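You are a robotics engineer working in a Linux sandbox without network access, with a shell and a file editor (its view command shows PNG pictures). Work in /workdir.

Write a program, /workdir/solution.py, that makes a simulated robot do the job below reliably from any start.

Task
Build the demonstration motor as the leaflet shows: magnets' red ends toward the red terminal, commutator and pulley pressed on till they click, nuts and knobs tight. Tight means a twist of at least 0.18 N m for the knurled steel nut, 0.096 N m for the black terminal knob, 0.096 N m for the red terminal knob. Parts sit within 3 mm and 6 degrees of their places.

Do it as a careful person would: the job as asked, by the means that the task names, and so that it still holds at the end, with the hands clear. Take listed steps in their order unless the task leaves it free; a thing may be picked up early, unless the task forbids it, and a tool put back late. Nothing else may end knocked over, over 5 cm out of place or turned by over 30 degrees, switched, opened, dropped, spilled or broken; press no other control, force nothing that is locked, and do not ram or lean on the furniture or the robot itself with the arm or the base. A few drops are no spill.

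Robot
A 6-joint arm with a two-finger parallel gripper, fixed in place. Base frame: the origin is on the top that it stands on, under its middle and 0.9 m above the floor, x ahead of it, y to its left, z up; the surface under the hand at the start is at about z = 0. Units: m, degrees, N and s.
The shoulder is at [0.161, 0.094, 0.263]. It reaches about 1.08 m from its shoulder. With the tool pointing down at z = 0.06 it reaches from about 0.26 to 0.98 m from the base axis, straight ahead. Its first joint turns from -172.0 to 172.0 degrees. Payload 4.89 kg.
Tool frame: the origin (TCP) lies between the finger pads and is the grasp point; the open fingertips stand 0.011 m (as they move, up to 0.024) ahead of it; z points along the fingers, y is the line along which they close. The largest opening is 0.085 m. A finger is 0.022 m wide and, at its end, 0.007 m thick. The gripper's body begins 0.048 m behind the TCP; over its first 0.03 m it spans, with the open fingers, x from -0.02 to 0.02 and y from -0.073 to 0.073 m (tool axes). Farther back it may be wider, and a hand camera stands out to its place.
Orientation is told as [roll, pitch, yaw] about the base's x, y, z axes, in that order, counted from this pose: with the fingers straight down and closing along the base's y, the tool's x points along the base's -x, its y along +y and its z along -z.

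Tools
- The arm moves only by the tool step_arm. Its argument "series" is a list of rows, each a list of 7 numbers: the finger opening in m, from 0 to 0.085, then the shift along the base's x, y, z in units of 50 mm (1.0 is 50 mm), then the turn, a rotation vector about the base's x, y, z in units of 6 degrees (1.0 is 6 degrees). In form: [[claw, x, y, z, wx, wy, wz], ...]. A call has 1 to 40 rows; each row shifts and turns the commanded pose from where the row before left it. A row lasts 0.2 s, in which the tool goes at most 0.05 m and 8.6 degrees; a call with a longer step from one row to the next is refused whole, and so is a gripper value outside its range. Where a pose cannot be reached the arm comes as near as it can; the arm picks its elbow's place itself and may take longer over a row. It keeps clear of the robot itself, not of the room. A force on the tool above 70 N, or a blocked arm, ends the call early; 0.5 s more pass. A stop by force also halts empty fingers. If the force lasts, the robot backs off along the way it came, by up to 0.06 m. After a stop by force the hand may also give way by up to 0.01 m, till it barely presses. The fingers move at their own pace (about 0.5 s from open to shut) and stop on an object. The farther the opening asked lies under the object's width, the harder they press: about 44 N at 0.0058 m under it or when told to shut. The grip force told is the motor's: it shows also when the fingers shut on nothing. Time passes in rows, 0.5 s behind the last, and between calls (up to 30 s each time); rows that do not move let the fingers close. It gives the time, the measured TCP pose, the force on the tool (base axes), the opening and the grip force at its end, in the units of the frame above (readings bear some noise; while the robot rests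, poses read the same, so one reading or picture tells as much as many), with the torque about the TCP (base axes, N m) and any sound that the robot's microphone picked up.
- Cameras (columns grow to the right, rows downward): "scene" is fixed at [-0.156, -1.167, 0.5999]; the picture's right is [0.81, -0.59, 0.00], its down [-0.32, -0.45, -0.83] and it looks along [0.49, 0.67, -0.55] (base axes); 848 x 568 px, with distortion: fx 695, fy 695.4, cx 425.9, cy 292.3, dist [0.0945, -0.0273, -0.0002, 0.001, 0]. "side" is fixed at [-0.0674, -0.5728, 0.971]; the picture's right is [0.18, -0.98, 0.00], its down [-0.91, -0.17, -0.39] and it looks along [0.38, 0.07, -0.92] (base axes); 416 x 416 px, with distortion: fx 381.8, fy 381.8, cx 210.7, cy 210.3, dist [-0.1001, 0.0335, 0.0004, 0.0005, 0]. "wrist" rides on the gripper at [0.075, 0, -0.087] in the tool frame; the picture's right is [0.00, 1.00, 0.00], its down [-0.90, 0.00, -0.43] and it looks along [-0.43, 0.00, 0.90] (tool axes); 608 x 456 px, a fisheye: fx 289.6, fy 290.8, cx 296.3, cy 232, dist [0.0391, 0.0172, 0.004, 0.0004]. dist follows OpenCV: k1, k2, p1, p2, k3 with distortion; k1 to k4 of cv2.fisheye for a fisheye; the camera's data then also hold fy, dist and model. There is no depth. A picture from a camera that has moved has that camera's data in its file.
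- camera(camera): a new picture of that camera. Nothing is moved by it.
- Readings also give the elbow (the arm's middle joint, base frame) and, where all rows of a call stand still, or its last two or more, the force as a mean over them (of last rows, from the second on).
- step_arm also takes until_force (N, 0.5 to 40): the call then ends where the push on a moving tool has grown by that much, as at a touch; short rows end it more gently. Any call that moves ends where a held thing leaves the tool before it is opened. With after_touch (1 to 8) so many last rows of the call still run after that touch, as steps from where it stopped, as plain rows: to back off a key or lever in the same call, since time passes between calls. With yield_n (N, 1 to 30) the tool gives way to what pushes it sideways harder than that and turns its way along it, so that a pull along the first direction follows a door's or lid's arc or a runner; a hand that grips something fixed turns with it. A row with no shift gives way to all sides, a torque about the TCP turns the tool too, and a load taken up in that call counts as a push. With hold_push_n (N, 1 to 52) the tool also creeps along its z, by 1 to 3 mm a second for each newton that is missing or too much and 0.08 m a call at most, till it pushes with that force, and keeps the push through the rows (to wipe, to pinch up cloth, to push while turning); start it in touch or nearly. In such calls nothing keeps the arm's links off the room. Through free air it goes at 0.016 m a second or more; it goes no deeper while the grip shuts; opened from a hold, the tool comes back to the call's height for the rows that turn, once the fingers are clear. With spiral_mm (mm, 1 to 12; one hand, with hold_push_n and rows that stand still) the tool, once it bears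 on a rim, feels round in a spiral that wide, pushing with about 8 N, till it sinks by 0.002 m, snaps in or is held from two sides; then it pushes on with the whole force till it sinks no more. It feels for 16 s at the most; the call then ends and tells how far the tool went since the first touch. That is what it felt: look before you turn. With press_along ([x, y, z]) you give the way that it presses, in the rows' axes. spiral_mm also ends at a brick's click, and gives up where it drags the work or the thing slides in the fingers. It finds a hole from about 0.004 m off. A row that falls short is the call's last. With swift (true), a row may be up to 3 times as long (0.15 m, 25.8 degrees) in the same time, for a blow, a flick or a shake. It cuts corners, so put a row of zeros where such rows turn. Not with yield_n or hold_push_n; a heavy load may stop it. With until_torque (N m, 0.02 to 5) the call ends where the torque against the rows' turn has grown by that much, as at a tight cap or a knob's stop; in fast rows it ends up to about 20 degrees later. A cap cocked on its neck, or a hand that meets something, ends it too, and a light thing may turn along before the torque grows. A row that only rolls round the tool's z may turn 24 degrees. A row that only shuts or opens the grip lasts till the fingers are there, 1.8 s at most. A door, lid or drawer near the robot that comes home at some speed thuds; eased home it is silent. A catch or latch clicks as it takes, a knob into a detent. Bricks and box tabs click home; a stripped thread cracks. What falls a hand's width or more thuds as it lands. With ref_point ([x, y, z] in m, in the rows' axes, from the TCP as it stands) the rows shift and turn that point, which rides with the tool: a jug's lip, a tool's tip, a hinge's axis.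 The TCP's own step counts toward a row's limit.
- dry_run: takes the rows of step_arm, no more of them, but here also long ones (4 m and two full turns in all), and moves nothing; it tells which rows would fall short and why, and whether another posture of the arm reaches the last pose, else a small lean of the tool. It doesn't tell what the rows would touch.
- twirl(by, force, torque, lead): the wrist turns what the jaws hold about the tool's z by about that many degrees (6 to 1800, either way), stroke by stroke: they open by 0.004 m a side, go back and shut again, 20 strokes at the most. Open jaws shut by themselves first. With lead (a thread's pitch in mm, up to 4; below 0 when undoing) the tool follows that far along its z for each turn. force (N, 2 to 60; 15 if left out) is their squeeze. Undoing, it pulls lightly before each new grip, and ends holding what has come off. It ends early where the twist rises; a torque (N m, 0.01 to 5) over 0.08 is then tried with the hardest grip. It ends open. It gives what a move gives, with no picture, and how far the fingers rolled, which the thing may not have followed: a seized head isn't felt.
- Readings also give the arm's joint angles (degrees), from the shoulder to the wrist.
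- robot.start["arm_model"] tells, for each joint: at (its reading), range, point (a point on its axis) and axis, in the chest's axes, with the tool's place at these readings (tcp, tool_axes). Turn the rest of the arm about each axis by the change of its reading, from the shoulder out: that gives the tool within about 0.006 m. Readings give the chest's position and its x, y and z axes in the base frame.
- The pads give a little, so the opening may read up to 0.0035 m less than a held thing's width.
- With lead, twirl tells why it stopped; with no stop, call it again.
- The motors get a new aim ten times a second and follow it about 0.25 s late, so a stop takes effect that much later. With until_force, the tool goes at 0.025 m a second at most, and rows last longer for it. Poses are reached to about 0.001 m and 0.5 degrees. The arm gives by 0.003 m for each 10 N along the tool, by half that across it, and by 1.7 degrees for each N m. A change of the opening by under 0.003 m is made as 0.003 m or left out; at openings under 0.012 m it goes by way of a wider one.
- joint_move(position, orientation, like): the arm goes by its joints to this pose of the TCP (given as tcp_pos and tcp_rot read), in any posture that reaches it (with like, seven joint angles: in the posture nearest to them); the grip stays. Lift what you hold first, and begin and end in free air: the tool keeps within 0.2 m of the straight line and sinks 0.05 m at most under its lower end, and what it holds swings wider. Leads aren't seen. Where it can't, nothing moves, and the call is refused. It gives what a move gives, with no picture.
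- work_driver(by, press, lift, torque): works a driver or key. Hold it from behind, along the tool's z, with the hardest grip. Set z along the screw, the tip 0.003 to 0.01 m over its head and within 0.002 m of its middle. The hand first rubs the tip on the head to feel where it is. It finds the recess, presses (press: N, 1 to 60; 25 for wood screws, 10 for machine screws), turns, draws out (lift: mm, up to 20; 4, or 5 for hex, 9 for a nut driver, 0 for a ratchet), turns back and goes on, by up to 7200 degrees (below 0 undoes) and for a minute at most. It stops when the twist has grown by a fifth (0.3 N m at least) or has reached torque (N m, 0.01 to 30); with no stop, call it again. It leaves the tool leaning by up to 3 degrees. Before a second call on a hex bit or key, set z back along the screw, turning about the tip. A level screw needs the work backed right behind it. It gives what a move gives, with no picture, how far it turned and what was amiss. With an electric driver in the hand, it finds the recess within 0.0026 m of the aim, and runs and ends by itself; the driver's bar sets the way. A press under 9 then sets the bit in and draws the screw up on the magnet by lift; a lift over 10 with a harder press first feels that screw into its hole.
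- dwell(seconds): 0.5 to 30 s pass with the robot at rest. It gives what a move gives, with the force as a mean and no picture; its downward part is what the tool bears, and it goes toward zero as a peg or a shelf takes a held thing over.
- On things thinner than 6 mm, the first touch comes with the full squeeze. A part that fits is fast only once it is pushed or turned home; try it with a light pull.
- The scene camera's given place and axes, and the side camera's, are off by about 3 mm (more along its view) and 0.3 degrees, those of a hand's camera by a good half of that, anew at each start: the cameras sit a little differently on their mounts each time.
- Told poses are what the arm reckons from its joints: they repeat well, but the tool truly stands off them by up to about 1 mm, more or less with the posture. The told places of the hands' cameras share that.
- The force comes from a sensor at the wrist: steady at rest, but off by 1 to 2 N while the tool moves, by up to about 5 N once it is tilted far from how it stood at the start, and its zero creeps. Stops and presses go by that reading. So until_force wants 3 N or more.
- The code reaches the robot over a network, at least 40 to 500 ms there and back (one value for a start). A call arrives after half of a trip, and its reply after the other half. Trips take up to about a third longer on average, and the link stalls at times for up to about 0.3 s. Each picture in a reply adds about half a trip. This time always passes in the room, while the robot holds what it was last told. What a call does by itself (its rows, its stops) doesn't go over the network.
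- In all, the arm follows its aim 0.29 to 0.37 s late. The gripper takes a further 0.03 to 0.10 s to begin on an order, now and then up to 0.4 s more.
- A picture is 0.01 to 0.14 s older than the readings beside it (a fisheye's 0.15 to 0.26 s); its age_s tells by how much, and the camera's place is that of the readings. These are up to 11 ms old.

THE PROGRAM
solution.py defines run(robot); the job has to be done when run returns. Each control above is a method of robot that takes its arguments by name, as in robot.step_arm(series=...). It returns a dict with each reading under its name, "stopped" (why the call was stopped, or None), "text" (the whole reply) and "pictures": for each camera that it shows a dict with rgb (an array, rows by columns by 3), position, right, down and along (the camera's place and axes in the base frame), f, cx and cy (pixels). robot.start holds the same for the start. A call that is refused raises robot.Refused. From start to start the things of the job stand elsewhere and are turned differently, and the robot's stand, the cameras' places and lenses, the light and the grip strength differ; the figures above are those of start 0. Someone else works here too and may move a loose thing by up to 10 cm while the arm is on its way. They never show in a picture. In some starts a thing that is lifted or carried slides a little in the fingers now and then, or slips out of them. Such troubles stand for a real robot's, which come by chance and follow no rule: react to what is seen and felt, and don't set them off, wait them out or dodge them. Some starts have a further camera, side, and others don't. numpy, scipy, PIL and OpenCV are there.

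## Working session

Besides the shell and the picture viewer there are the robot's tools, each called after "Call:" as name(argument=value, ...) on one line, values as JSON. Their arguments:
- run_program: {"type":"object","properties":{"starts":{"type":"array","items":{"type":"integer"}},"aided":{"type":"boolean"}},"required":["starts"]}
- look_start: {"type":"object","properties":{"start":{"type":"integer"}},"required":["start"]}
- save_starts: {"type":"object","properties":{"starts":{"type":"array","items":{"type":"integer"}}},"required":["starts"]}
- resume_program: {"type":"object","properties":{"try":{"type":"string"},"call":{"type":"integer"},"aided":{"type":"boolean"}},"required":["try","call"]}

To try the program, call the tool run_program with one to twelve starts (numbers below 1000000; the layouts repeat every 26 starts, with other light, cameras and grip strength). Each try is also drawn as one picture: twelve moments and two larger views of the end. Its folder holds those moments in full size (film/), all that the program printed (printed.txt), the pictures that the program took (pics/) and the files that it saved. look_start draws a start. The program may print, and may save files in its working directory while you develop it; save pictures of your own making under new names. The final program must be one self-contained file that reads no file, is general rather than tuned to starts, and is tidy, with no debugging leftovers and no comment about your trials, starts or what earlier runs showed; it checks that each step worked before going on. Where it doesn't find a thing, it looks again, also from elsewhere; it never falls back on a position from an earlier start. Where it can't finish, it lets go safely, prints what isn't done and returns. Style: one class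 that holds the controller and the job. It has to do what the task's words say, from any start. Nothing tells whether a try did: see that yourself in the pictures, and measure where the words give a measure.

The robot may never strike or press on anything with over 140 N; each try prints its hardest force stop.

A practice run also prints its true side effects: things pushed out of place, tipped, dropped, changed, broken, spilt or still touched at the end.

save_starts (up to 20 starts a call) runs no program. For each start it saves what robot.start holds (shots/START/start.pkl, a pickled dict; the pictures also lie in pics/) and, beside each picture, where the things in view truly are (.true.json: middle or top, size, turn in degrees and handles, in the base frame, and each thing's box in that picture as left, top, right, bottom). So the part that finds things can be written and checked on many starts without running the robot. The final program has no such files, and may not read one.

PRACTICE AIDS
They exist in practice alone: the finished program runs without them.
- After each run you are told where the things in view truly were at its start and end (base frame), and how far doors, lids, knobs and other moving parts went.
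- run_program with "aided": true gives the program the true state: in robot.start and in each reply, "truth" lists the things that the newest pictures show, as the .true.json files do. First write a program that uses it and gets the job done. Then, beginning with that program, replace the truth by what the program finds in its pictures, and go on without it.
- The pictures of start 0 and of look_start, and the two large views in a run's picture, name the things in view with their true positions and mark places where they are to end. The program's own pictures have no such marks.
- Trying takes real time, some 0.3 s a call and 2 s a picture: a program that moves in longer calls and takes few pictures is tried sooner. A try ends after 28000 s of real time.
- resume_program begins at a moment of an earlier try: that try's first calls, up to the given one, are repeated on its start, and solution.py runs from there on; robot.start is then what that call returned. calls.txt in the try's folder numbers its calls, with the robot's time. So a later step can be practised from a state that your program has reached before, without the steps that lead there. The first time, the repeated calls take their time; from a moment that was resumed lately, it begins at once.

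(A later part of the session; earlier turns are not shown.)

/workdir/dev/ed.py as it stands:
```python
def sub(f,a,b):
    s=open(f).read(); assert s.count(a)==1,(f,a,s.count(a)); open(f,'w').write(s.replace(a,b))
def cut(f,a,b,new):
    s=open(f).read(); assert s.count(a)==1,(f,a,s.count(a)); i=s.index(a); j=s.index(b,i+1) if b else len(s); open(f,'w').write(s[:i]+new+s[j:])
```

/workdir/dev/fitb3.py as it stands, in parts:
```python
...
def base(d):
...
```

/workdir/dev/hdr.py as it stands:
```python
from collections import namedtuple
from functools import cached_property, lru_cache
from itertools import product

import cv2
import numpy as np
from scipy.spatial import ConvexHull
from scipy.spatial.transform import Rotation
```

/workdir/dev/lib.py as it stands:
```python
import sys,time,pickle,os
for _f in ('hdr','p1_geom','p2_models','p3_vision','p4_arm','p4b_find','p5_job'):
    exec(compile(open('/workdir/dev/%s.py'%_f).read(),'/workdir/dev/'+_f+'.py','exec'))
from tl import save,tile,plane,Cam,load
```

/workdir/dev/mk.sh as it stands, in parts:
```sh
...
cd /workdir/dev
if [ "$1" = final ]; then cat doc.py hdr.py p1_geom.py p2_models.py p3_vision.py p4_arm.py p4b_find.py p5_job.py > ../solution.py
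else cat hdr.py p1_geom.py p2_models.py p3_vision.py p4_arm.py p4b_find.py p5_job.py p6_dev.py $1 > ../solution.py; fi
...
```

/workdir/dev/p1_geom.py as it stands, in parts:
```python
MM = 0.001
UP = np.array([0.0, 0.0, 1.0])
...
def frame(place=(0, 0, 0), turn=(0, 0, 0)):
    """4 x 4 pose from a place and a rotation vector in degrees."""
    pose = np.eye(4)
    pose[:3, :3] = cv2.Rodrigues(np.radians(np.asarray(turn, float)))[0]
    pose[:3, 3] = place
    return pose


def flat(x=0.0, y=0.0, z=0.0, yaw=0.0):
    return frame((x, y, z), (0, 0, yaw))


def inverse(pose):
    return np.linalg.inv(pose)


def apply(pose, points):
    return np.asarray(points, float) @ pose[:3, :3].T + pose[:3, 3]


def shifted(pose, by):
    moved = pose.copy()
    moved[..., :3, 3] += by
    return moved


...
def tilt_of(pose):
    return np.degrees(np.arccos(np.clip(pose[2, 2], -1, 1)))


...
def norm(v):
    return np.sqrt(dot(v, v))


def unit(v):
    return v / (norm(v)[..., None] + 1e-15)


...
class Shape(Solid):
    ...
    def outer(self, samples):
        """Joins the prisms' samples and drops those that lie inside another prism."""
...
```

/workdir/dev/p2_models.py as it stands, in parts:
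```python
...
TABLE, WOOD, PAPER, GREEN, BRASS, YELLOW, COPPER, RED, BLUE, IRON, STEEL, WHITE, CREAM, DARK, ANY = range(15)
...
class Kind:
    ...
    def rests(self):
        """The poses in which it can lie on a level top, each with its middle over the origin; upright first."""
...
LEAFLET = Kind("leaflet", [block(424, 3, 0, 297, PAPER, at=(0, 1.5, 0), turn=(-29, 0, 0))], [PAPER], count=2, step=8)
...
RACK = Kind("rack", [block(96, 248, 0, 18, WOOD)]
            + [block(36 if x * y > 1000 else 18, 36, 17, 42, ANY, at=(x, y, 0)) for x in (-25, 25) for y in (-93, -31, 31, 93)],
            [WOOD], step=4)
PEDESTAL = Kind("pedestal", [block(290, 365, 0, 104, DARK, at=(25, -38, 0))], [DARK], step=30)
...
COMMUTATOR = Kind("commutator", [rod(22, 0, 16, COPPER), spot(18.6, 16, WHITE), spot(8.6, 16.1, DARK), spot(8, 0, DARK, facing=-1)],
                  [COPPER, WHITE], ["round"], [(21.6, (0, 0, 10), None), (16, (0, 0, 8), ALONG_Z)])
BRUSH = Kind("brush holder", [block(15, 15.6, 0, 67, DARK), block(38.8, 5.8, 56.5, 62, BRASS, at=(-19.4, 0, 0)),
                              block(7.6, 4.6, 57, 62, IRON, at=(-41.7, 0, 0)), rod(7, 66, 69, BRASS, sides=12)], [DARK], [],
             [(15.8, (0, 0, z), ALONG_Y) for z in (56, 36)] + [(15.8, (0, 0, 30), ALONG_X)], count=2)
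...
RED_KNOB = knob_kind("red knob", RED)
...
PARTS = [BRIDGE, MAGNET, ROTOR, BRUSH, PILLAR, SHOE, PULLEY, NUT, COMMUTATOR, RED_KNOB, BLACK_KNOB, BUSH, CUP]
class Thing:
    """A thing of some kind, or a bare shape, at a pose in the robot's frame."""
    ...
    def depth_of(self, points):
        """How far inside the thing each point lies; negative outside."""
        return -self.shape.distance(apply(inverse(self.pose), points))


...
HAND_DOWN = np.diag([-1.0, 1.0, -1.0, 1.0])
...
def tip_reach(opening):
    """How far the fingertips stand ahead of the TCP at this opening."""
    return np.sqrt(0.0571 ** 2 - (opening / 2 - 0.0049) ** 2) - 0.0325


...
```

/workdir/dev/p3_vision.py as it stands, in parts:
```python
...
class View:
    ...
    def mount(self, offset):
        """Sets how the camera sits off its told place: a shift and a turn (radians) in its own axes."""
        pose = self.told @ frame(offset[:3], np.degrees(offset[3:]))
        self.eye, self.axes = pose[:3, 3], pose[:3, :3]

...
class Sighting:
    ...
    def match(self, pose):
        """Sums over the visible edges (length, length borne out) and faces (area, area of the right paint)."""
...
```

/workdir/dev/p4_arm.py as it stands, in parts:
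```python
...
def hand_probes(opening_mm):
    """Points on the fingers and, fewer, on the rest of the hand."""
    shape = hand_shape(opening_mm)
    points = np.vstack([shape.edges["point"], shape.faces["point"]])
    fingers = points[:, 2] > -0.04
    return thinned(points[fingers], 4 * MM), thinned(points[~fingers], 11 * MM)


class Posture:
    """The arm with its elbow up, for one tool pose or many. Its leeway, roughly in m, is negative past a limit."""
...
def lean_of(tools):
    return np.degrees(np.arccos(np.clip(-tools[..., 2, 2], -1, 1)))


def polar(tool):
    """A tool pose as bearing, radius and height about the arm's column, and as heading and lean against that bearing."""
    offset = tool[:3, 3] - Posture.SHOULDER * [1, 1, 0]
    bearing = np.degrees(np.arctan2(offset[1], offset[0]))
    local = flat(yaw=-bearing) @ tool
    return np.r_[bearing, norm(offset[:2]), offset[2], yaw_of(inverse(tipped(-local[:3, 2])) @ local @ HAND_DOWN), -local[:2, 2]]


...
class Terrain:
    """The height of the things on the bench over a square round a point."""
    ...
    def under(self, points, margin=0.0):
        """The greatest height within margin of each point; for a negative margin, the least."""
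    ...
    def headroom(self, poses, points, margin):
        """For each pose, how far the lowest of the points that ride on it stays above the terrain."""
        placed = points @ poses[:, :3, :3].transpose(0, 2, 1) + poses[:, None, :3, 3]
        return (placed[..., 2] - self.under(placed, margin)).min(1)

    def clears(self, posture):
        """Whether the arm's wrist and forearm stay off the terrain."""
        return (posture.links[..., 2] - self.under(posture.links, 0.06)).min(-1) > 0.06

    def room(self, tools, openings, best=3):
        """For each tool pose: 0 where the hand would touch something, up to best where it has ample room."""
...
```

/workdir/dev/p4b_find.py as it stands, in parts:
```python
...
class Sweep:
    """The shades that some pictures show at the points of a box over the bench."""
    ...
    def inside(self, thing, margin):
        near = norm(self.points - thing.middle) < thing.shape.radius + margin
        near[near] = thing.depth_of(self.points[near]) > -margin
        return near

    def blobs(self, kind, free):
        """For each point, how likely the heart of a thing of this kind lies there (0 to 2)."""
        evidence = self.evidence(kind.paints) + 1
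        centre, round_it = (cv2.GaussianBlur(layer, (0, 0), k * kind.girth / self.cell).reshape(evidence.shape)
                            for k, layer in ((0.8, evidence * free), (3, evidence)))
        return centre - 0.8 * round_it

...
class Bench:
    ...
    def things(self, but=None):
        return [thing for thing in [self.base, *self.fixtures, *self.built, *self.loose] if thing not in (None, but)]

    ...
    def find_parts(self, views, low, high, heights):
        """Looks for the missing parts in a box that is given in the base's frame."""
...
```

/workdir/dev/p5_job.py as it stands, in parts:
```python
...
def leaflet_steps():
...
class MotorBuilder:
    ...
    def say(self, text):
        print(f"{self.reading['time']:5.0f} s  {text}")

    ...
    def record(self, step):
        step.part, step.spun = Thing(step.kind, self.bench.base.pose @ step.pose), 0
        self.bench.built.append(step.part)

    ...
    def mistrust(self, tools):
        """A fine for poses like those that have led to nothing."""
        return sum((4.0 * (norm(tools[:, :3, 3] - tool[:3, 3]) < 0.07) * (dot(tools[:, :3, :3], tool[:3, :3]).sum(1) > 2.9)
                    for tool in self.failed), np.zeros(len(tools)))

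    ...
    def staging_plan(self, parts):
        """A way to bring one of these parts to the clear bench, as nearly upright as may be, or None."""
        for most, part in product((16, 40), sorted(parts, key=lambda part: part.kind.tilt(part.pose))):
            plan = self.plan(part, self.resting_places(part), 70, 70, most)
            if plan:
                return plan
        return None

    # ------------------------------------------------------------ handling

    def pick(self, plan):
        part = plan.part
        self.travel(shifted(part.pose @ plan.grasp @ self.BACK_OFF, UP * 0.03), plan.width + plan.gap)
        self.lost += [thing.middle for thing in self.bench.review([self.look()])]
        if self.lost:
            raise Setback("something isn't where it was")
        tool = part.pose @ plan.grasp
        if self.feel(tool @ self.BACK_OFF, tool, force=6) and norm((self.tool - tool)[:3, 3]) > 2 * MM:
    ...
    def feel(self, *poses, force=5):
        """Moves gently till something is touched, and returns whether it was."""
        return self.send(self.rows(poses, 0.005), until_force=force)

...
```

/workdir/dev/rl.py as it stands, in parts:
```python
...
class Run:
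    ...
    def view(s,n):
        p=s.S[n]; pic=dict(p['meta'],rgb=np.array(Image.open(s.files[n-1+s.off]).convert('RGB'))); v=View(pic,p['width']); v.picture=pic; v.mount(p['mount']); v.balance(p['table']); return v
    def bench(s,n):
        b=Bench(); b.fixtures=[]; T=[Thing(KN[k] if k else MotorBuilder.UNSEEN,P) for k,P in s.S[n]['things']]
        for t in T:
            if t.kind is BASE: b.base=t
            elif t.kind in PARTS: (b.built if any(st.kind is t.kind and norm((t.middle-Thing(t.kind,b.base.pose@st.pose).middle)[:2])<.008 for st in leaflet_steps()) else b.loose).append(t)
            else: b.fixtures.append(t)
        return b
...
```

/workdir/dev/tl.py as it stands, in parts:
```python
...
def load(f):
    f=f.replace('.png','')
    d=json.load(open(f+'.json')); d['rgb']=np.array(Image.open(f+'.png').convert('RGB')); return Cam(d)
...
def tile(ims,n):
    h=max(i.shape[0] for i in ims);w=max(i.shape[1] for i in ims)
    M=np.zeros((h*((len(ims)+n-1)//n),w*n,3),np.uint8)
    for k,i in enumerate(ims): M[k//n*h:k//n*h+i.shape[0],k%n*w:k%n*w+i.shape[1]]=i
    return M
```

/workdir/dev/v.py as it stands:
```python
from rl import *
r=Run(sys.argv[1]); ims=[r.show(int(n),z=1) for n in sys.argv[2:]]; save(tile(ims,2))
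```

```bash
cd /workdir/dev; cat > t18.py <<'E'
from rl import *
import re
for name in sys.argv[1:]:
    r=Run(name); b=r.bench(16); V=[r.view(n) for n in range(1,16)]
    for v in V: v.mount(r.S[16]['mount'])
    b.loose=[]; b.find_parts(V,b.LOW,b.HIGH,np.arange(0.008, 0.05, 0.009))
    c=[t for t in b.loose if t.kind is COMMUTATOR][0]; b.loose.remove(c)
    sweep=Sweep(V,b.base.pose,b.LOW,b.HIGH,4*MM,np.arange(0.008, 0.05, 0.009))
    decor=[t for t in b.fixtures if t.kind in (RACK,LEAFLET,PEDESTAL)]
    free=Terrain(decor,b.base.middle,.7,4*MM).under(sweep.points,4*MM)==0
    for t in b.things(): free&=~sweep.inside(t,-3*MM if t.kind not in PARTS else 4*MM)
    out=[]
    for paints in ([COPPER,WHITE],[COPPER],[COPPER,DARK],[COPPER,WHITE,DARK]):
        COMMUTATOR.paints=paints
        alike=[t for t in b.loose if set(t.kind.paints)&set(paints)]
        bl=sweep.blobs(COMMUTATOR,free&(Terrain(alike,b.base.middle,.7,4*MM).under(sweep.points,4*MM)==0)); near=norm(sweep.points-c.middle)<.012; v=bl[near].max()
        bl[norm(sweep.points-c.middle)<.03]=0; rank=0; top=bl.max()
        while bl.max()>v and rank<20: rank+=1; p=sweep.points[np.unravel_index(bl.argmax(),bl.shape)]; bl[norm(sweep.points-p)<3*COMMUTATOR.girth]=0
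        out.append('%.2f/%.2f r%d'%(v,top,rank))
    COMMUTATOR.paints=[COPPER,WHITE]
    print(name,out,flush=True)
E
(timeout 570 python3 t18.py 030_start14 030_start12 030_start6 030_start17 028_start0 028_start8 > /tmp/a1.txt & timeout 570 python3 t18.py 030_start10 030_start11 030_start13 030_start16 028_start9 027_start20 027_start5 > /tmp/a2.txt; wait); cat /tmp/a1.txt /tmp/a2.txt
```

```text
030_start14 ['0.62/0.64 r1', '0.74/0.63 r0', '0.75/0.87 r2', '0.64/0.65 r1']
030_start12 ['0.62/0.59 r0', '0.88/0.69 r0', '0.88/0.69 r0', '0.62/0.63 r1']
030_start6 ['0.67/0.64 r0', '0.94/0.68 r0', '0.94/0.84 r0', '0.67/0.69 r1']
030_start17 ['0.72/0.71 r0', '0.93/0.73 r0', '0.93/0.73 r0', '0.71/0.71 r0']
028_start0 ['0.89/0.68 r0', '0.65/0.71 r1', '0.65/0.71 r4', '0.89/0.68 r0']
028_start8 ['0.73/0.65 r0', '0.88/0.68 r0', '0.88/0.88 r1', '0.73/0.67 r0']
030_start10 ['0.67/0.61 r0', '0.76/0.68 r0', '0.76/0.69 r0', '0.68/0.61 r0']
030_start11 ['0.73/0.70 r0', '0.82/0.67 r0', '0.82/0.70 r0', '0.73/0.70 r0']
030_start13 ['1.21/0.58 r0', '0.74/0.67 r0', '0.74/0.69 r0', '1.21/0.58 r0']
030_start16 ['0.87/0.69 r0', '0.76/0.68 r0', '0.76/0.77 r1', '0.87/0.68 r0']
028_start9 ['0.75/0.66 r0', '0.80/0.64 r0', '0.80/0.90 r2', '0.74/0.67 r0']
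027_start20 ['1.05/0.65 r0', '0.68/0.65 r0', '0.66/0.87 r2', '1.04/0.67 r0']
027_start5 ['1.09/0.70 r0', '1.24/0.77 r0', '1.23/0.80 r0', '1.08/0.68 r0']
```

```bash
cd /workdir/runs; for r in 030_start11 030_start6 028_start0 028_start9; do echo $r; grep -B16 "== .*commutator slipped" $r/log.txt | cut -c1-190 | grep -v "pic\|base True"; done
```

```text
030_start11
  #134 t279 look_round/look_at/travel  n8 tcp [-135.  -285.7   70.5] F[-0.   0.1  0.3] Tz-0.01 w85.3 j7 3
  #136 t282 look_round/look_at/travel  n7 tcp [ -87.  -345.1   69.4] F[ 0.2 -0.3 -0. ] Tz0.00 w85.3 j7 -0
  #138 t284 look_round/look_at/travel  n8 tcp [ -24.2 -285.9   69.5] F[0.4 0.2 0.3] Tz-0.01 w85.3 j7 -5
   base False [0. 0. 0.] 0.00 like 0.57
     guess commutator [-119. -270.    9.] tilt 0 score 0.74
   find_parts missing [] cpu 0
   plan commutator [-118.9 -270.2    8.6] tilt 0 cost 4.0 w22 gap 12 lean 8/8 leeway 0.137 cpu 2.1
  #145 t298 insert/travel  n15 tcp [  0.5   1.8 191.9] part [  0.1  -0.  165.9] F[1.  0.4 0.1] Tz-0.04 w0.0 j7 -28 stopped in row 14: the held thing left the tool; the commanded pose is now 
== t298 [638 s real, cpu 82] the commutator slipped out of the fingers
030_start6
  #180 t412 look_round/look_at/travel  n7 tcp [-53.2 166.6  70.4] F[ 0.2 -0.5 -0. ] Tz0.00 w85.2 j7 5
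  #182 t416 look_round/look_at/travel  n11 tcp [-39.  125.9  69.3] F[ 0.2  0.4 -0. ] Tz-0.01 w85.2 j7 -44
  #184 t420 look_round/look_at/travel  n11 tcp [ 48.4 134.2  70.2] F[ 0.3 -0.   0.2] Tz-0.02 w85.2 j7 0
     guess commutator [-45. 140.   8.] tilt 0 score 0.79
   find_parts missing [] cpu 0
   plan commutator [-44.6 139.9   8.5] tilt 0 cost 4.8 w22 gap 12 lean 0/0 leeway 0.180 cpu 2.0
  #191 t435 insert/travel  n13 tcp [-18.8  71.2 172.3] part [-18.7  71.9 141.3] F[ 0.9  0.9 -0.2] Tz0.00 w0.0 j7 -12 heard: thud stopped in row 8: the held thing left the tool; the commanded
== t435 [860 s real, cpu 100] the commutator slipped out of the fingers
028_start0
  #179 t405 look_round/look_at/travel  n8 tcp [-297.2   87.3   77.8] F[-0.6 -0.3 -0.7] Tz0.00 w85.1 j7 3
  #181 t408 look_round/look_at/travel  n7 tcp [-223.    72.5   79.1] F[-0.2 -0.2 -0.9] Tz-0.01 w85.1 j7 -4
  #183 t411 look_round/look_at/travel  n7 tcp [-210.   147.6   78. ] F[ 0.1 -0.4 -0.7] Tz-0.01 w85.1 j7 4
   base False [0. 0. 0.] 0.00 like 0.62
     guess commutator [-291.   95.    9.] tilt 0 score 0.83
   find_parts missing ['pulley', 'flanged bush'] cpu 1
   plan commutator [-290.7   94.9    8.6] tilt 0 cost 4.9 w22 gap 12 lean 0/0 leeway 0.093 cpu 1.2
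  #190 t425 insert/travel  n17 tcp [-131.5   66.1  127.3] part [-123.6   69.9   96. ] F[-0.5  0.2 -0.8] Tz0.00 w0.0 j7 -6 stopped in row 10: the held thing left the tool; the commanded pose 
== t425 [652 s real, cpu 89] the commutator slipped out of the fingers
028_start9
  #152 t328 look_round/look_at/travel  n10 tcp [-223.7  253.7  149.6] F[0.4 0.4 0. ] Tz0.00 w85.1 j7 -23
   base False [0. 0. 0.] 0.00 like 0.66
     guess commutator [-267.  288.    9.] tilt 0 score 0.68
   find_parts missing [] cpu 4
   plan commutator [-266.7  287.7    8.7] tilt 0 None cpu 0.5
   plan commutator [-266.7  287.7    8.7] tilt 0 cost 12.9 w22 gap 12 lean 8/8 leeway 0.161 cpu 1.3
   plan commutator [-266.7  287.7    8.7] tilt 0 cost 5.7 w22 gap 12 lean 15/15 leeway 0.149 cpu 2.4
== t328 [545 s real, cpu 69] moving the commutator to where it can be taken better
  #159 t353 set_down/travel  n33 tcp [ -6.9  74.9 164.7] part [ -3.6  74.7 135.7] F[0.7 0.6 0.1] Tz-0.06 w0.0 j7 12 stopped in row 23: the held thing left the tool; the commanded pose is now
== t353 [575 s real, cpu 70] the commutator slipped out of the fingers
```

```bash
cd /workdir/runs; grep -h "== .*slipped" 02[2-9]*/log.txt 030*/log.txt | sed 's/.*\] //' | sort | uniq -c; grep "== .*slipped" 02[2-9]*/log.txt 030*/log.txt | cut -c1-120; for r in 030_start11 030_start6 028_start0 028_start9; do grep -B8 "== .*commutator slipped" $r/log.txt | grep "#" | cut -c1-170; done; grep -h "follow snug" 028*/log.txt 030*/log.txt | awk '{print}' | grep -v "slid \[ *-\?0\. *-\?0\. *-\?0\. *\]" | wc -l
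```

```text
      2 the bar magnet slipped out of the fingers
      4 the commutator slipped out of the fingers
      2 the pole shoe slipped out of the fingers
      1 the red knob slipped out of the fingers
024_start4/log.txt:== t206 [346 s real, cpu 46] the bar magnet slipped out of the fingers
026_start4/log.txt:== t149 [272 s real, cpu 43] the pole shoe slipped out of the fingers
026_start6/log.txt:== t245 [423 s real, cpu 60] the bar magnet slipped out of the fingers
028_start0/log.txt:== t425 [652 s real, cpu 89] the commutator slipped out of the fingers
028_start9/log.txt:== t353 [575 s real, cpu 70] the commutator slipped out of the fingers
030_start11/log.txt:== t298 [638 s real, cpu 82] the commutator slipped out of the fingers
030_start6/log.txt:== t162 [369 s real, cpu 60] the pole shoe slipped out of the fingers
030_start6/log.txt:== t435 [860 s real, cpu 100] the commutator slipped out of the fingers
030_start6/log.txt:== t1227 [2391 s real, cpu 192] the red knob slipped out of the fingers
  #140 t290 pick/travel  n8 tcp [-113.5 -272.4   92.9] F[ 0.2  0.3 -0.2] Tz0.00 w33.5 j7 -3
  #142 t293 pick/feel {'until_force': 6} n14 tcp [-117.6 -270.    26.9] F[0.6 0.2 0.7] Tz0.01 w33.5 j7 -3
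  #143 t295 pick/set_fingers  n2 tcp [-117.6 -270.1   26.6] F[0.3 0.1 0.6] Tz0.00 w21.1 j7 -3
  #145 t298 insert/travel  n15 tcp [  0.5   1.8 191.9] part [  0.1  -0.  165.9] F[1.  0.4 0.1] Tz-0.04 w0.0 j7 -28 stopped in row 14: the held thing left the tool; the co
  #186 t426 pick/travel  n8 tcp [-44.3 139.   96.4] F[0.6 0.1 0.7] Tz-0.01 w33.1 j7 1
  #188 t430 pick/feel {'until_force': 6} n14 tcp [-44.7 139.1  31.2] F[0.9 0.1 0.3] Tz0.01 w33.1 j7 1
  #189 t432 pick/set_fingers  n2 tcp [-44.7 139.1  31.4] F[0.3 0.1 0.9] Tz0.01 w21.6 j7 1
  #191 t435 insert/travel  n13 tcp [-18.8  71.2 172.3] part [-18.7  71.9 141.3] F[ 0.9  0.9 -0.2] Tz0.00 w0.0 j7 -12 heard: thud stopped in row 8: the held thing left the
  #185 t416 pick/travel  n8 tcp [-299.1   94.4   97. ] F[-0.5  0.  -0.9] Tz-0.02 w33.7 j7 26
  #187 t420 pick/feel {'until_force': 6} n14 tcp [-299.8   94.4   31.8] F[-0.5 -0.5 -0.5] Tz0.00 w33.7 j7 27
  #188 t422 pick/set_fingers  n2 tcp [-299.9   94.4   31.8] F[-0.4 -0.2 -0.5] Tz0.01 w20.9 j7 27
  #190 t425 insert/travel  n17 tcp [-131.5   66.1  127.3] part [-123.6   69.9   96. ] F[-0.5  0.2 -0.8] Tz0.00 w0.0 j7 -6 stopped in row 10: the held thing left the tool;
  #154 t341 pick/travel  n15 tcp [-280.3  285.4   93.1] F[0.5 0.1 0.2] Tz-0.03 w33.8 j7 36
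  #156 t345 pick/feel {'until_force': 6} n14 tcp [-270.7  287.7   29.8] F[ 0.  -0.4  0.4] Tz-0.01 w33.8 j7 36
  #157 t347 pick/set_fingers  n2 tcp [-270.7  287.6   29.6] F[ 0.2 -0.4  0.3] Tz-0.02 w20.9 j7 36
  #159 t353 set_down/travel  n33 tcp [ -6.9  74.9 164.7] part [ -3.6  74.7 135.7] F[0.7 0.6 0.1] Tz-0.06 w0.0 j7 12 stopped in row 23: the held thing left the tool; the c
597
```

```bash
cd /workdir/runs; grep -A60 "== .*commutator slipped" 030_start11/log.txt | grep -v "#\|pic" | cut -c1-150 | head -30; grep -B12 "== .*moving the commutator" 030_start11/log.txt | grep -v "#" | cut -c1-150;  grep -n "confirms commutator" 030_start6/log.txt; grep -A50 "== .*commutator slipped" 030_start6/log.txt | grep -v "#" | cut -c1-150 | head -50
```

```text
== t298 [638 s real, cpu 82] the commutator slipped out of the fingers
   base True [-0.2 -0.1  0.1] 0.04 like 0.66
     guess commutator [ -5. -39.  31.] tilt 90 score 0.79
   find_parts missing [] cpu 2
   base True [ 0.1  0.5 -0.4] -0.00 like 0.62
     guess commutator [ -5. -39.  31.] tilt 90 score 0.73
   find_parts missing [] cpu 1
   plan commutator [ -4.8 -39.4  31. ] tilt 90 None cpu 0.6
   plan commutator [ -4.8 -39.4  31. ] tilt 90 None cpu 0.5
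== t326 [684 s real, cpu 90] no way found to take the commutator to its place
   base True [-0.1 -0.1  0.4] -0.03 like 0.65
     guess commutator [ -5. -40.  31.] tilt 90 score 0.69
   find_parts missing [] cpu 1
   plan commutator [ -4.7 -39.6  30.7] tilt 90 None cpu 0.6
   plan commutator [ -4.7 -39.6  30.7] tilt 90 None cpu 0.5
== t342 [709 s real, cpu 94] no way found to take the commutator to its place
   base True [ 0.1 -0.1 -0.1] 0.06 like 0.65
     guess commutator [ -5. -39.  31.] tilt 90 score 0.77
   find_parts missing [] cpu 1
   plan commutator [ -4.8 -39.3  31.2] tilt 90 None cpu 0.6
   plan commutator [ -4.8 -39.3  31.2] tilt 90 None cpu 0.5
== t358 [738 s real, cpu 99] no way found to take the commutator to its place
   pic 104 look_round/look_at/look
   pic 105 look_round/look_at/look
   pic 106 look_round/look_at/look
   base True [-0.   0.   0.2] 0.02 like 0.62
   review ['brush holder 0.46']
     guess commutator [ -5. -40.  31.] tilt 90 score 0.73
   find_parts missing [] cpu 1
   plan commutator [ -4.7 -39.6  31. ] tilt 90 None cpu 4.8
   plan commutator [ -4.7 -39.6  31. ] tilt 90 cost 21.8 w22 gap 12 lean 60/30 leeway 0.083 cpu 1.0
== t488 [977 s real, cpu 137] moving the commutator to where it can be taken better
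383:   confirms commutator True 1 0.53 [-0.3  0.2  0.1] at [ 0.3  0.6 72. ]
949:   confirms commutator False 1 0.30 [-0.2 -0.1 -0.1] at [-0.1  0.6 72. ]
== t435 [860 s real, cpu 100] the commutator slipped out of the fingers
   pic 79 look_round/look_at/look
   pic 80 look_round/look_at/look
   pic 81 look_round/look_at/look
   pic 82 look_round/look_at/look
   base True [ 0.1 -0.3 -0.6] 0.08 like 0.65
     guess commutator [-64.  48.  31.] tilt 90 score 0.74
   find_parts missing [] cpu 2
   pic 83 look_round/look_at/look
   pic 84 look_round/look_at/look
   pic 85 look_round/look_at/look
   pic 86 look_round/look_at/look
   base True [-0.1 -0.1  0.2] 0.02 like 0.63
     guess commutator [-64.  48.  31.] tilt 90 score 0.81
   find_parts missing [] cpu 1
   plan commutator [-64.2  47.8  31.2] tilt 90 cost 11.0 w22 gap 12 lean 25/53 leeway 0.083 cpu 8.6
== t466 [927 s real, cpu 115] moving the commutator to where it can be taken better
   pic 87 pick/look
   pic 88 pick/look
   pic 89 set_down/look
   follow snug 0.73 slid [-0.3  0.2 -0.5] [-0.1 -0.1 -0. ]
   pic 90 look_round/look_at/look
   pic 91 look_round/look_at/look
   pic 92 look_round/look_at/look
   pic 93 look_round/look_at/look
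   base False [0. 0. 0.] 0.00 like 0.57
     guess commutator [ -20. -268.    9.] tilt 0 score 0.69
   find_parts missing [] cpu 0
   plan commutator [ -19.7 -267.5    8.6] tilt 0 cost 4.8 w22 gap 12 lean 0/0 leeway 0.180 cpu 1.9
   pic 94 pick/look
```

```bash
cd /workdir/dev; cat vk.py; grep -n "pic 10[3-9]\|pic 11[0-2]" ../runs/030_start11/log.txt; sed -n '/== t488/,+16p' ../runs/030_start11/log.txt | cut -c1-200; python3 v.py 030_start11 103 104 107 108
```

```text
from rl import *
r=Run(sys.argv[1]); kind=KN[sys.argv[2]]; ims=[]
for a in sys.argv[3:]:
    n,m=map(int,(a+':'+a).split(':')[:2]); v=r.view(n); T=[t for t in r.bench(m).things()+[r.held(m)] if t and t.kind is kind]; t=min(T,key=lambda t:norm(t.middle-v.eye)); z=.02*300/kind.shape.radius/290*norm(t.middle-v.eye)/.06
    lo=v.project(t.middle)-150/z; im=cv2.warpAffine((255*(v.picture['rgb']/255.)**.75).astype(np.uint8),np.array([[z,0,-lo[0]*z],[0,z,-lo[1]*z]]),(300,300),flags=cv2.INTER_CUBIC)
    e=Sighting(t,v,[],held=True).edges(t.pose,2)
    for p in ((v.project(e[0])-lo)*z if e else []): cv2.circle(im,tuple(int(q*16) for q in p),8,(255,0,255),-1,cv2.LINE_AA,4)
    q=(v.project(apply(t.pose,UP*kind.shape.high[2]))-lo)*z; cv2.circle(im,tuple(int(k) for k in q),3,(0,255,0),-1)
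    cv2.putText(im,str(n),(4,16),0,.55,(255,255,0),2); ims.append(im)
save(tile(ims,4))
389:   pic 103 look_round/look_at/look
391:   pic 104 look_round/look_at/look
393:   pic 105 look_round/look_at/look
395:   pic 106 look_round/look_at/look
404:   pic 107 pick/look
408:   pic 108 pick/look
410:   pic 109 set_down/look
416:   pic 110 look_round/look_at/look
418:   pic 111 look_round/look_at/look
420:   pic 112 look_round/look_at/look
== t488 [977 s real, cpu 137] moving the commutator to where it can be taken better
  #242 t501 pick/travel  n19 tcp [ 34.8 -74.3  92.4] F[0.2 0.8 1.3] Tz0.06 w33.5 j7 18
   pic 107 pick/look
  #244 t505 pick/feel {'until_force': 6} n14 tcp [ 12.8 -54.6  45.6] F[0.2 0.2 1.4] Tz0.04 w33.5 j7 18
  #245 t506 pick/set_fingers  n2 tcp [ 12.  -54.1  45.5] F[ 0.6 -0.1  1.2] Tz0.08 w22.0 j7 18
  #246 t508 pick/move  n4 tcp [ 12.7 -54.4  58. ] part [-10.3 -35.6  43.6] F[-0.3  0.2  0.6] Tz-0.05 w22.0 j7 18
   pic 108 pick/look
  #248 t514 set_down/travel  n25 tcp [ -35.4 -188.2   51.9] part [ -20.4 -190.4   20.2] F[-0.1  0.6 -0.3] Tz0.00 w21.1 j7 -5
   pic 109 set_down/look
   follow snug 0.64 slid [-0.8  0.6  1. ] [ 0.1  1.7 -0.1]
  #250 t517 set_down/feel {'until_force': 4} n7 tcp [ -36.3 -187.    32.1] part [ -19.4 -189.1    0.4] F[0.3 0.4 0.7] Tz-0.02 w20.8 j7 -6 stopped in row 7: touch
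  #251 t518 set_down/release/set_fingers  n2 tcp [ -36.3 -187.    32.1] F[0.  0.6 0.1] Tz-0.01 w34.1 j7 -6
  #252 t519 set_down/release/move  n3 tcp [ -55.7 -185.7   61.3] F[0.  0.4 0. ] Tz-0.01 w34.1 j7 -6
  #253 t523 look_round/look_at/travel  n11 tcp [  50.3 -142.6   70.8] F[0.3 0.3 0.4] Tz0.00 w85.3 j7 -3
   pic 110 look_round/look_at/look
  #255 t525 look_round/look_at/travel  n7 tcp [ -22.8 -161.4   69.7] F[ 0.3 -0.1  0.4] Tz-0.01 w85.3 j7 -7
   pic 111 look_round/look_at/look
```

View /tmp/v.png

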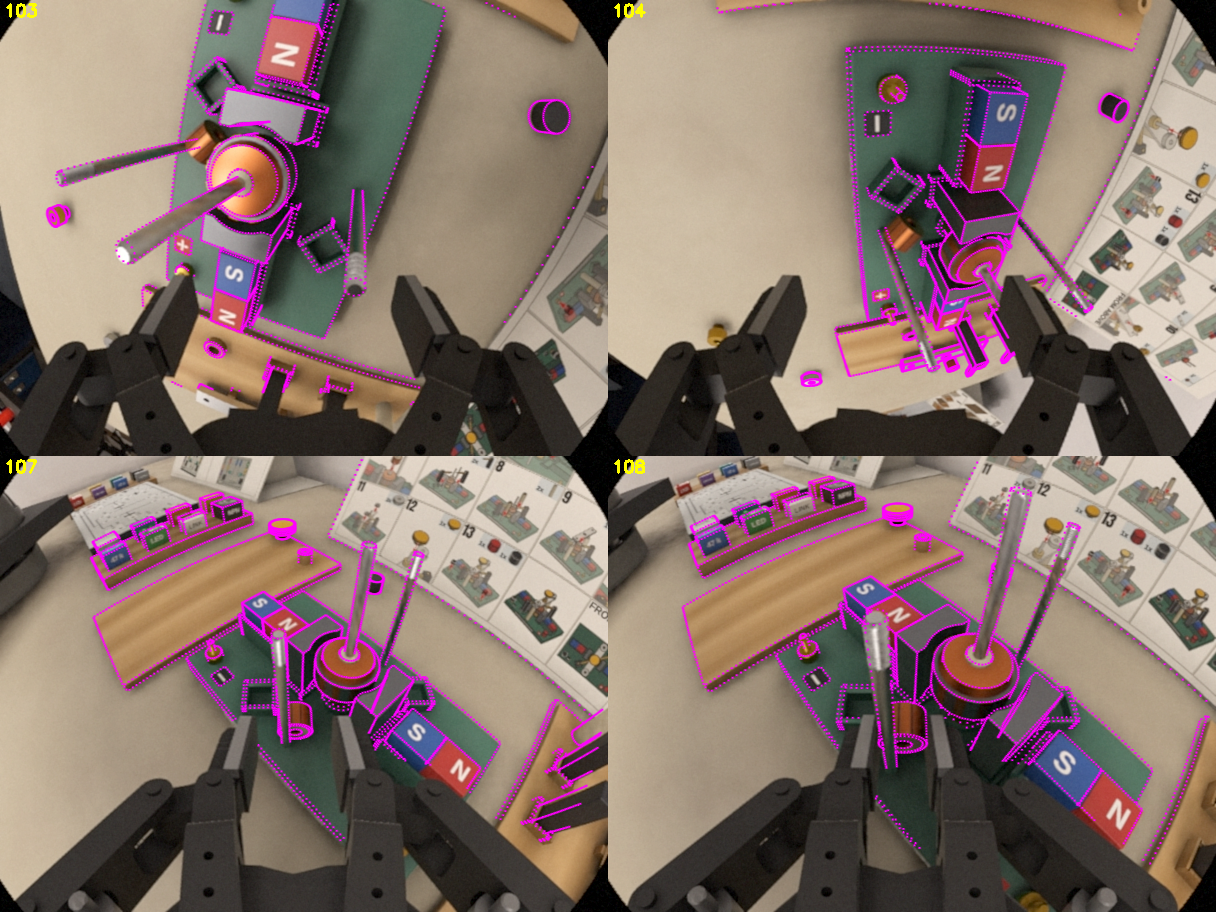

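```bash
cd /workdir/dev; cat > tdrop.py <<'E'
from rl import *
def cases(run,seed,per):
    r=Run(run); dice=np.random.default_rng(seed); out=[]
    for k,st in enumerate(leaflet_steps()):
        if 'second' in st.name and st.kind is not BRUSH or st.name=='first brush holder' or st.kind is RED_KNOB: continue
        for _ in range(per):
            M=r.M(16); b=M.bench; b.loose=[]
            for s in M.steps[:k]: M.record(s); s.part.pose=shifted(s.part.pose,-UP*s.thread)
            kind=st.kind
            def free(P):
                p=apply(P,kind.shape.probes); q=apply(inverse(b.base.pose),apply(P,kind.weight))
                return all(t.depth_of(p).max()<0 and (Thing(kind,P).depth_of(apply(t.pose,t.shape.faces['point'])).max()<0) for t in [b.base]+b.built) and abs(q[0])<.112 and abs(q[1])<.065
            for _ in range(400):
                rest=kind.rests[dice.integers(len(kind.rests))]
                if kind.shape.high[2]>.06 and abs(rest[2,2])>.9: continue
                P=b.base.pose@flat(dice.uniform(-.11,.11),dice.uniform(-.065,.065),.0203,dice.uniform(0,360))@rest
                if free(P): break
            else: continue
            d=apply(flat(yaw=dice.uniform(0,360)),(.001,0,0))
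            for _ in range(dice.integers(0,25)):
                if free(shifted(P,d)): P=shifted(P,d)
            out.append((run,k,P))
    return out
def setup(run,k,P):
    M=Run(run).M(16); b=M.bench
    for s in M.steps[:k+1]:
        b.loose.remove(next(t for t in b.loose if t.kind is s.kind)) if any(t.kind is s.kind for t in b.loose) else 0
    for s in M.steps[:k]: M.record(s); s.part.pose=shifted(s.part.pose,-UP*s.thread)
    part=Thing(M.steps[k].kind,P); b.loose.append(part); return M,part
if __name__=='__main__':
    C=cases(sys.argv[1],int(sys.argv[2]),int(sys.argv[3])); res=[]
    for run,k,P in C:
        M,part=setup(run,k,P); t0=time.time(); p=M.staging_plan([part]); res.append((run,k,P,p and p.cost))
    pickle.dump(res,open('/tmp/drop_%s.pkl'%sys.argv[1],'wb'))
    for k in sorted({c[1] for c in res}): print(leaflet_steps()[k].name,[c[3] and round(c[3]) for c in res if c[1]==k])
E
(timeout 570 python3 tdrop.py 030_start11 1 6 > /tmp/a1.txt 2>&1 & timeout 570 python3 tdrop.py 030_start16 2 6 > /tmp/a2.txt 2>&1; wait); cat /tmp/a1.txt /tmp/a2.txt
```

```text
bearing cup [5, 13, 10, 9, 15, 6]
first pole shoe [10, 3, 10, 13, 6, 14]
first magnet [6, 15, 10, 11, 4, 14]
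rotor [5, 6, 8, 5, 6, 5]
commutator [12, 16, 11, None, 5, 11]
second brush holder [12, 10, None, 12, 5, 15]
first pillar [13, 10, 10, 13, 11, 8]
bridge [7, 10, 11, 7, 10, 7]
flanged bush [14, 14, None, 15, 22, 15]
first nut [None, 11, 16, None, None, 12]
pulley [6, 12, 14, 5, 4, 9]
black knob [7, None, 15, 9, None, 11]
bearing cup [12, 12, 11, 13, 12, 3]
first pole shoe [9, 13, 9, 12, 11, 10]
first magnet [12, 14, 10, 10, 12, 12]
rotor [10, 10, 5, 5, 8, 7]
commutator [13, None, 14, 14, 15, None]
second brush holder [5, 9, None, 9, 9, 16]
first pillar [10, 9, 4, 9, 13, 10]
bridge [16, 15, 3, 3, 10, 10]
flanged bush [4, 3, 15, 12, None, 14]
first nut [14, 13, 1, 11, 4, None]
pulley [9, 3, 15, 1, None, 13]
black knob [10, 12, 12, None, None, None]
```

```bash
cd /workdir/dev; python3 - <<'E'
from ed import *
sub('p5_job.py','''    # ------------------------------------------------------------ handling
''','''    def ways_out(self, part):
        """Level shifts of a part that nothing stops, those that end in the most open places first."""
        others = [thing for thing in self.bench.things(but=part) if norm(thing.middle - part.middle) < thing.shape.radius + 0.12]
        terrain, points = Terrain(others, part.middle), apply(part.pose, part.shape.probes) + UP * 2 * MM

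        def stops(shift):
            return any(thing.depth_of(points + shift).max() > max(thing.depth_of(points).max(), 0) + MM for thing in others)

        def crowding(shift):
            end = part.middle + shift
            leeway = Posture(frame(end, (0, 0, polar(frame(end))[0])) @ HAND_DOWN).leeway
            walls = sum((terrain.under(end, margin) - end[2]).clip(0, 0.05) for margin in (0.012, 0.018, 0.025, 0.035, 0.05))
            return walls + 2 * max(0.05 - leeway, 0) + 0.3 * norm(shift)

        ways = [list(takewhile(lambda shift: not stops(shift), np.outer(np.arange(0.004, 0.05, 0.004), flat(yaw=way)[:3, 0])))
                for way in range(0, 360, 15)]
        return sorted((min(way[1:], key=crowding) for way in ways if len(way) > 1), key=crowding)

    def nudge_plan(self, part):
        """The opening, and the first and last pose, of a hand that pushes a part into the open with a fingertip; or None."""
        dice, count = np.random.default_rng(round(self.reading["time"])), 4000
        others, itself = Terrain(self.bench.things(but=part), part.middle), Terrain([part], part.middle, 0.14)
        overview, points = self.overview(but=part), apply(part.pose, part.shape.probes)
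        for shift, (opening, sides) in product(self.ways_out(part), ((0, (-7, 7)), (0.07, (35, 42)), (0.07, (-35, -42)))):
            way, tools = unit(shift), np.tile(np.eye(4), (count, 1, 1))
            turns = Rotation.from_euler("zxz", dice.uniform(0, (360, 75, 360), (count, 3)), degrees=True)
            tools[:, :3, :3] = turns.as_matrix() @ HAND_DOWN[:3, :3]
            corners = np.array([(x * MM, y * MM, tip_reach(opening)) for x in (-11, 11) for y in sides]) @ tools[:, :3, :3].transpose(0, 2, 1)
            lowness = np.exp((corners[..., 2].min(1, keepdims=True) - corners[..., 2]) / (2 * MM))
            tip = (corners * lowness[..., None]).sum(1) / lowness.sum(1, keepdims=True)
            bite, behind = dice.uniform(3 * MM, 10 * MM, count), dice.uniform(-4 * MM, 12 * MM, count)
            tools[:, :3, 3] = part.middle + np.outer(((points - part.middle) @ way).min() - behind, way) - tip
            tools[:, 2, 3] = points[:, 2].max() - bite - corners[..., 2].min(1)
            fingers, travel = hand_probes(round(opening / MM))[0], shift + way * 6 * MM
            cost = lean_of(tools) / 25 + (0.01 - bite) / (3 * MM) + behind / (4 * MM) + self.mistrust(tools)
            for share in (0, 0.33, 0.67, 1):
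                tools_there = shifted(tools, share * travel)
                able = (Posture(tools_there).leeway > 0.004) & overview.clears(Posture(tools_there))
                for terrain, stage in product([others, itself][:2 if share == 0 else 1], [tools_there, tools_there @ self.BACK_OFF][:1 + (share in (0, 1))]):
                    able[able] = terrain.room(stage[able], [opening], 1) > 0
                tools, cost = tools[able], cost[able]
            hits = itself.headroom(shifted(tools, way * 0.012), fingers, 0) < -2 * MM
            if hits.any():
                tool = tools[hits][cost[hits].argmin()]
                return opening, tool, shifted(tool, travel)
        return None

    # ------------------------------------------------------------ handling

    def nudge(self, part, opening, first, last):
        self.say(f"pushing the {part.kind.name} into the open")
        self.travel(shifted(first @ self.BACK_OFF, UP * 0.03), opening)
        self.failed.append(first)
        if not self.feel(first @ self.BACK_OFF, first):
            self.feel(last)
            part.pose = shifted(part.pose, (self.tool - first)[:3, 3] * [0.8, 0.8, 0])
        self.feel(self.tool @ self.BACK_OFF, force=15)
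''')
sub('hdr.py','from itertools import product','from itertools import product, takewhile')
E
cat > tnudge.py <<'E'
from tdrop import *
for run,k,P,c in pickle.load(open('/tmp/drop_%s.pkl'%sys.argv[1],'rb')):
    if c: continue
    M,part=setup(run,k,P); t0=time.time(); out='%s %s t%.0f:'%(part.kind.name,(apply(inverse(M.bench.base.pose),part.middle)*1000).round(),tilt_of(P))
    for n in range(3):
        p=M.nudge_plan(part)
        if not p: out+=' NO NUDGE (%d ways)'%len(M.ways_out(part)); break
        sh=(p[2]-p[1])[:3,3]; sh-=unit(sh)*.006; part.pose=shifted(part.pose,sh); M.reading['time']+=10
        out+=' [open %.0f lean %.0f by %s]'%(p[0]*1000,lean_of(p[1]),(M.bench.base.pose[:3,:3].T@sh*1000).round()[:2]); q=M.staging_plan([part])
        if q: out+=' plan %.0f'%q.cost; break
    print(out,'%.0fs'%(time.time()-t0),flush=True)
E
(timeout 570 python3 tnudge.py 030_start11 > /tmp/a1.txt 2>&1 & timeout 570 python3 tnudge.py 030_start16 > /tmp/a2.txt 2>&1; wait); cat /tmp/a1.txt /tmp/a2.txt
```

```text
commutator [  4. -24.  28.] t0: NO NUDGE (14 ways) 8s
brush holder [-46.  36.  47.] t90: [open 70 lean 40 by [-31.  18.]] plan 3 12s
flanged bush [-19.  32.  29.] t0: [open 70 lean 66 by [ 2. -8.]] NO NUDGE (16 ways) 17s
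knurled nut [-68. -37.  33.] t90: [open 0 lean 31 by [-12. -46.]] plan 12 4s
knurled nut [77. 31. 27.] t0: [open 70 lean 51 by [48.  0.]] plan 1 9s
knurled nut [-11. -32.  33.] t90: NO NUDGE (13 ways) 7s
black knob [  2. -33.  29.] t0: NO NUDGE (15 ways) 7s
black knob [ 64. -34.  30.] t90: [open 0 lean 27 by [-10.  -6.]] plan 16 6s
commutator [  3. -25.  31.] t90: [open 70 lean 53 by [8. 2.]] NO NUDGE (11 ways) 15s
commutator [-54. -29.  28.] t0: [open 70 lean 28 by [-36.  -0.]] plan 6 4s
brush holder [-35.  54.  47.] t90: [open 0 lean 71 by [-17.  17.]] plan 12 3s
flanged bush [84. 25. 29.] t180: [open 70 lean 16 by [42. 11.]] plan 11 7s
knurled nut [-46.  33.  27.] t0: [open 0 lean 52 by [15.  4.]] [open 0 lean 54 by [ 4. -7.]] [open 0 lean 47 by [8. 0.]] 20s
pulley [-36.  33.  34.] t49: [open 0 lean 4 by [8. 0.]] [open 0 lean 46 by [8. 0.]] NO NUDGE (6 ways) 17s
black knob [ -1. -34.  29.] t0: NO NUDGE (15 ways) 7s
black knob [-44.  34.  30.] t90: [open 70 lean 49 by [-44.  -0.]] plan 5 5s
black knob [-45.  38.  30.] t90: [open 70 lean 40 by [-42.  24.]] plan 8 5s
```

```bash
cd /workdir/runs; grep -h "confirms" 027*/log.txt 028*/log.txt 030*/log.txt | sed 's/  */ /g' | python3 -c "
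import sys,re,collections
D=collections.defaultdict(list)
for l in sys.stdin:
    m=re.match(r' confirms (.*) (True|False) (\d) (-?[\d.]+)',l)
    if m and m.group(3)!='0': D[m.group(1)].append((float(m.group(4)),m.group(2)[0]))
for k,v in D.items(): print(k,len(v),sorted(v)[:6])"; grep -B7 -A3 "== .*hand was stopped" 030_start10/log.txt | cut -c1-260; grep -B4 -A2 "== .*no way there" 030_start12/log.txt 030_start16/log.txt | cut -c1-200
```

```text
bearing cup 16 [(0.54, 'T'), (0.54, 'T'), (0.55, 'T'), (0.56, 'T'), (0.56, 'T'), (0.56, 'T')]
pole shoe 60 [(0.39, 'T'), (0.39, 'T'), (0.4, 'T'), (0.4, 'T'), (0.41, 'T'), (0.41, 'T')]
bar magnet 60 [(0.76, 'T'), (0.76, 'T'), (0.78, 'T'), (0.78, 'T'), (0.78, 'T'), (0.79, 'T')]
rotor 30 [(0.5, 'T'), (0.52, 'T'), (0.53, 'T'), (0.55, 'T'), (0.55, 'T'), (0.56, 'T')]
commutator 29 [(0.3, 'F'), (0.38, 'T'), (0.38, 'T'), (0.4, 'T'), (0.42, 'T'), (0.43, 'T')]
brush holder 58 [(0.61, 'T'), (0.62, 'T'), (0.62, 'T'), (0.63, 'T'), (0.63, 'T'), (0.64, 'T')]
pillar 57 [(0.34, 'T'), (0.36, 'T'), (0.37, 'T'), (0.4, 'T'), (0.4, 'T'), (0.43, 'T')]
bridge 28 [(0.71, 'T'), (0.73, 'T'), (0.75, 'T'), (0.76, 'T'), (0.76, 'T'), (0.77, 'T')]
flanged bush 28 [(0.56, 'T'), (0.57, 'T'), (0.58, 'T'), (0.59, 'T'), (0.6, 'T'), (0.6, 'T')]
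knurled nut 84 [(0.61, 'T'), (0.63, 'T'), (0.65, 'T'), (0.66, 'T'), (0.66, 'T'), (0.66, 'T')]
pulley 27 [(0.58, 'T'), (0.63, 'T'), (0.65, 'T'), (0.65, 'T'), (0.66, 'T'), (0.66, 'T')]
red knob 42 [(0.75, 'T'), (0.75, 'T'), (0.75, 'T'), (0.76, 'T'), (0.77, 'T'), (0.77, 'T')]
black knob 42 [(0.58, 'T'), (0.62, 'T'), (0.63, 'T'), (0.65, 'T'), (0.66, 'T'), (0.66, 'T')]
  #473 t1092 press_on/set_fingers  n2 tcp [  7.9   0.9 195.7] F[ 0.3 -0.2 -0.2] Tz0.02 w12.0 j7 2
  #474 t1094 press_on/feel {'until_force': 5} n6 tcp [  4.6  -0.3 178.9] F[0.5 0.2 1.8] Tz0.01 w12.0 j7 2 stopped in row 6: touch
  #475 t1097 press_on {'hold_push_n': 28} n8 tcp [  7.4   0.3 176.4] F[ 0.7 -1.3 22.4] Tz0.00 w12.5 j7 2
  #476 t1099 press_on {'hold_push_n': 36} n8 tcp [  7.7  -0.  175.9] F[ 0.2  0.2 34.9] Tz-0.02 w12.5 j7 2
  #477 t1102 press_on {'hold_push_n': 44} n8 tcp [  7.7   0.7 175.5] F[-0.1  0.6 42.6] Tz-0.03 w9.2 j7 2
  #478 t1103 press_on/ease_off/move  n2 tcp [  6.   -0.1 176.2] F[ 1.7 -0.6 14.6] Tz0.00 w8.8 j7 2
  #479 t1104 press_on/move  n3 tcp [  3.8  -0.7 200. ] F[0.1 0.  0. ] Tz-0.03 w12.0 j7 2 stopped in row 3: the held thing left the tool; the commanded pose is now the measured one
== t1104 [2224 s real, cpu 175] the hand was stopped on its way
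== t1104 [2224 s real, cpu 175] pulley: done
   plan red knob [313.9 198.9   8.3] tilt 0 cost 3.0 w20 gap 12 lean 0/0 leeway 0.015 cpu 2.4
   dry None
030_start12/log.txt-   review ['commutator -0.23 GONE']
030_start12/log.txt-== t126 [318 s real, cpu 54] something isn't where it was
030_start12/log.txt-  #50 t130 look_round/look_at/travel  n13 tcp [-263.2 -230.4  111.3] F[-0.7  0.8  0.6] Tz0.01 w85.1 j7 -10
030_start12/log.txt-   pic 23 look_round/look_at/look
030_start12/log.txt:== t130 [328 s real, cpu 58] the arm has no way there
030_start12/log.txt-   plan pole shoe [-146.8 -231.6   22.5] tilt 0 cost 6.1 w36 gap 12 lean 15/15 leeway 0.003 cpu 0.2
030_start12/log.txt-   plan pole shoe [-259.4 -154.7   22.6] tilt 0 cost 4.2 w36 gap 12 lean 15/15 leeway 0.025 cpu 0.3
--
030_start12/log.txt-  #187 t381 look_round/look_at/travel  n8 tcp [ 220.1 -384.5  138.9] F[-0.  -0.6 -0.7] Tz0.00 w85.1 j7 7
030_start12/log.txt-   pic 79 look_round/look_at/look
030_start12/log.txt-   base False [0. 0. 0.] 0.00 like 0.62
030_start12/log.txt-   find_parts missing ['commutator'] cpu 3
030_start12/log.txt:== t381 [782 s real, cpu 107] the arm has no way there
030_start12/log.txt-   dry None
030_start12/log.txt-  #190 t391 survey/look_at/travel  n19 tcp [-204.  -149.5  172.3] F[-1.  -0.2 -0.4] Tz-0.04 w85.1 j7 6
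--
030_start12/log.txt-  #281 t568 look_round/look_at/travel  n14 tcp [ -61.2 -319.9   95.8] F[-2.3 -0.5  0.3] Tz-0.18 w84.8 j7 4
030_start12/log.txt-   pic 123 look_round/look_at/look
030_start12/log.txt-   base False [0. 0. 0.] 0.00 like 0.65
030_start12/log.txt-   find_parts missing ['commutator'] cpu 3
030_start12/log.txt:== t568 [1113 s real, cpu 148] the arm has no way there
030_start12/log.txt-  #283 t578 survey/look_at/travel  n12 tcp [-204.3 -149.2  171.3] F[-0.7 -0.6 -0.7] Tz-0.05 w84.8 j7 6
030_start12/log.txt-   pic 124 survey/look_at/look
--
030_start16/log.txt-   confirms rotor True 1 0.75 [-0.   0.1  0.2] at [ 0.5 -0.3 24.1]
030_start16/log.txt-== t277 [630 s real, cpu 81] rotor: done
030_start16/log.txt-  #132 t282 look_round/look_at/travel  n17 tcp [-278.4 -278.8  108.5] F[-0.5  0.  -0.7] Tz-0.05 w85.2 j7 5
030_start16/log.txt-   pic 53 look_round/look_at/look
030_start16/log.txt:== t282 [641 s real, cpu 85] the arm has no way there
030_start16/log.txt-   dry None
030_start16/log.txt-  #135 t289 survey/look_at/travel  n12 tcp [-229.2 -165.7  178.7] F[0.4 0.6 0.1] Tz-0.02 w85.2 j7 -26
```

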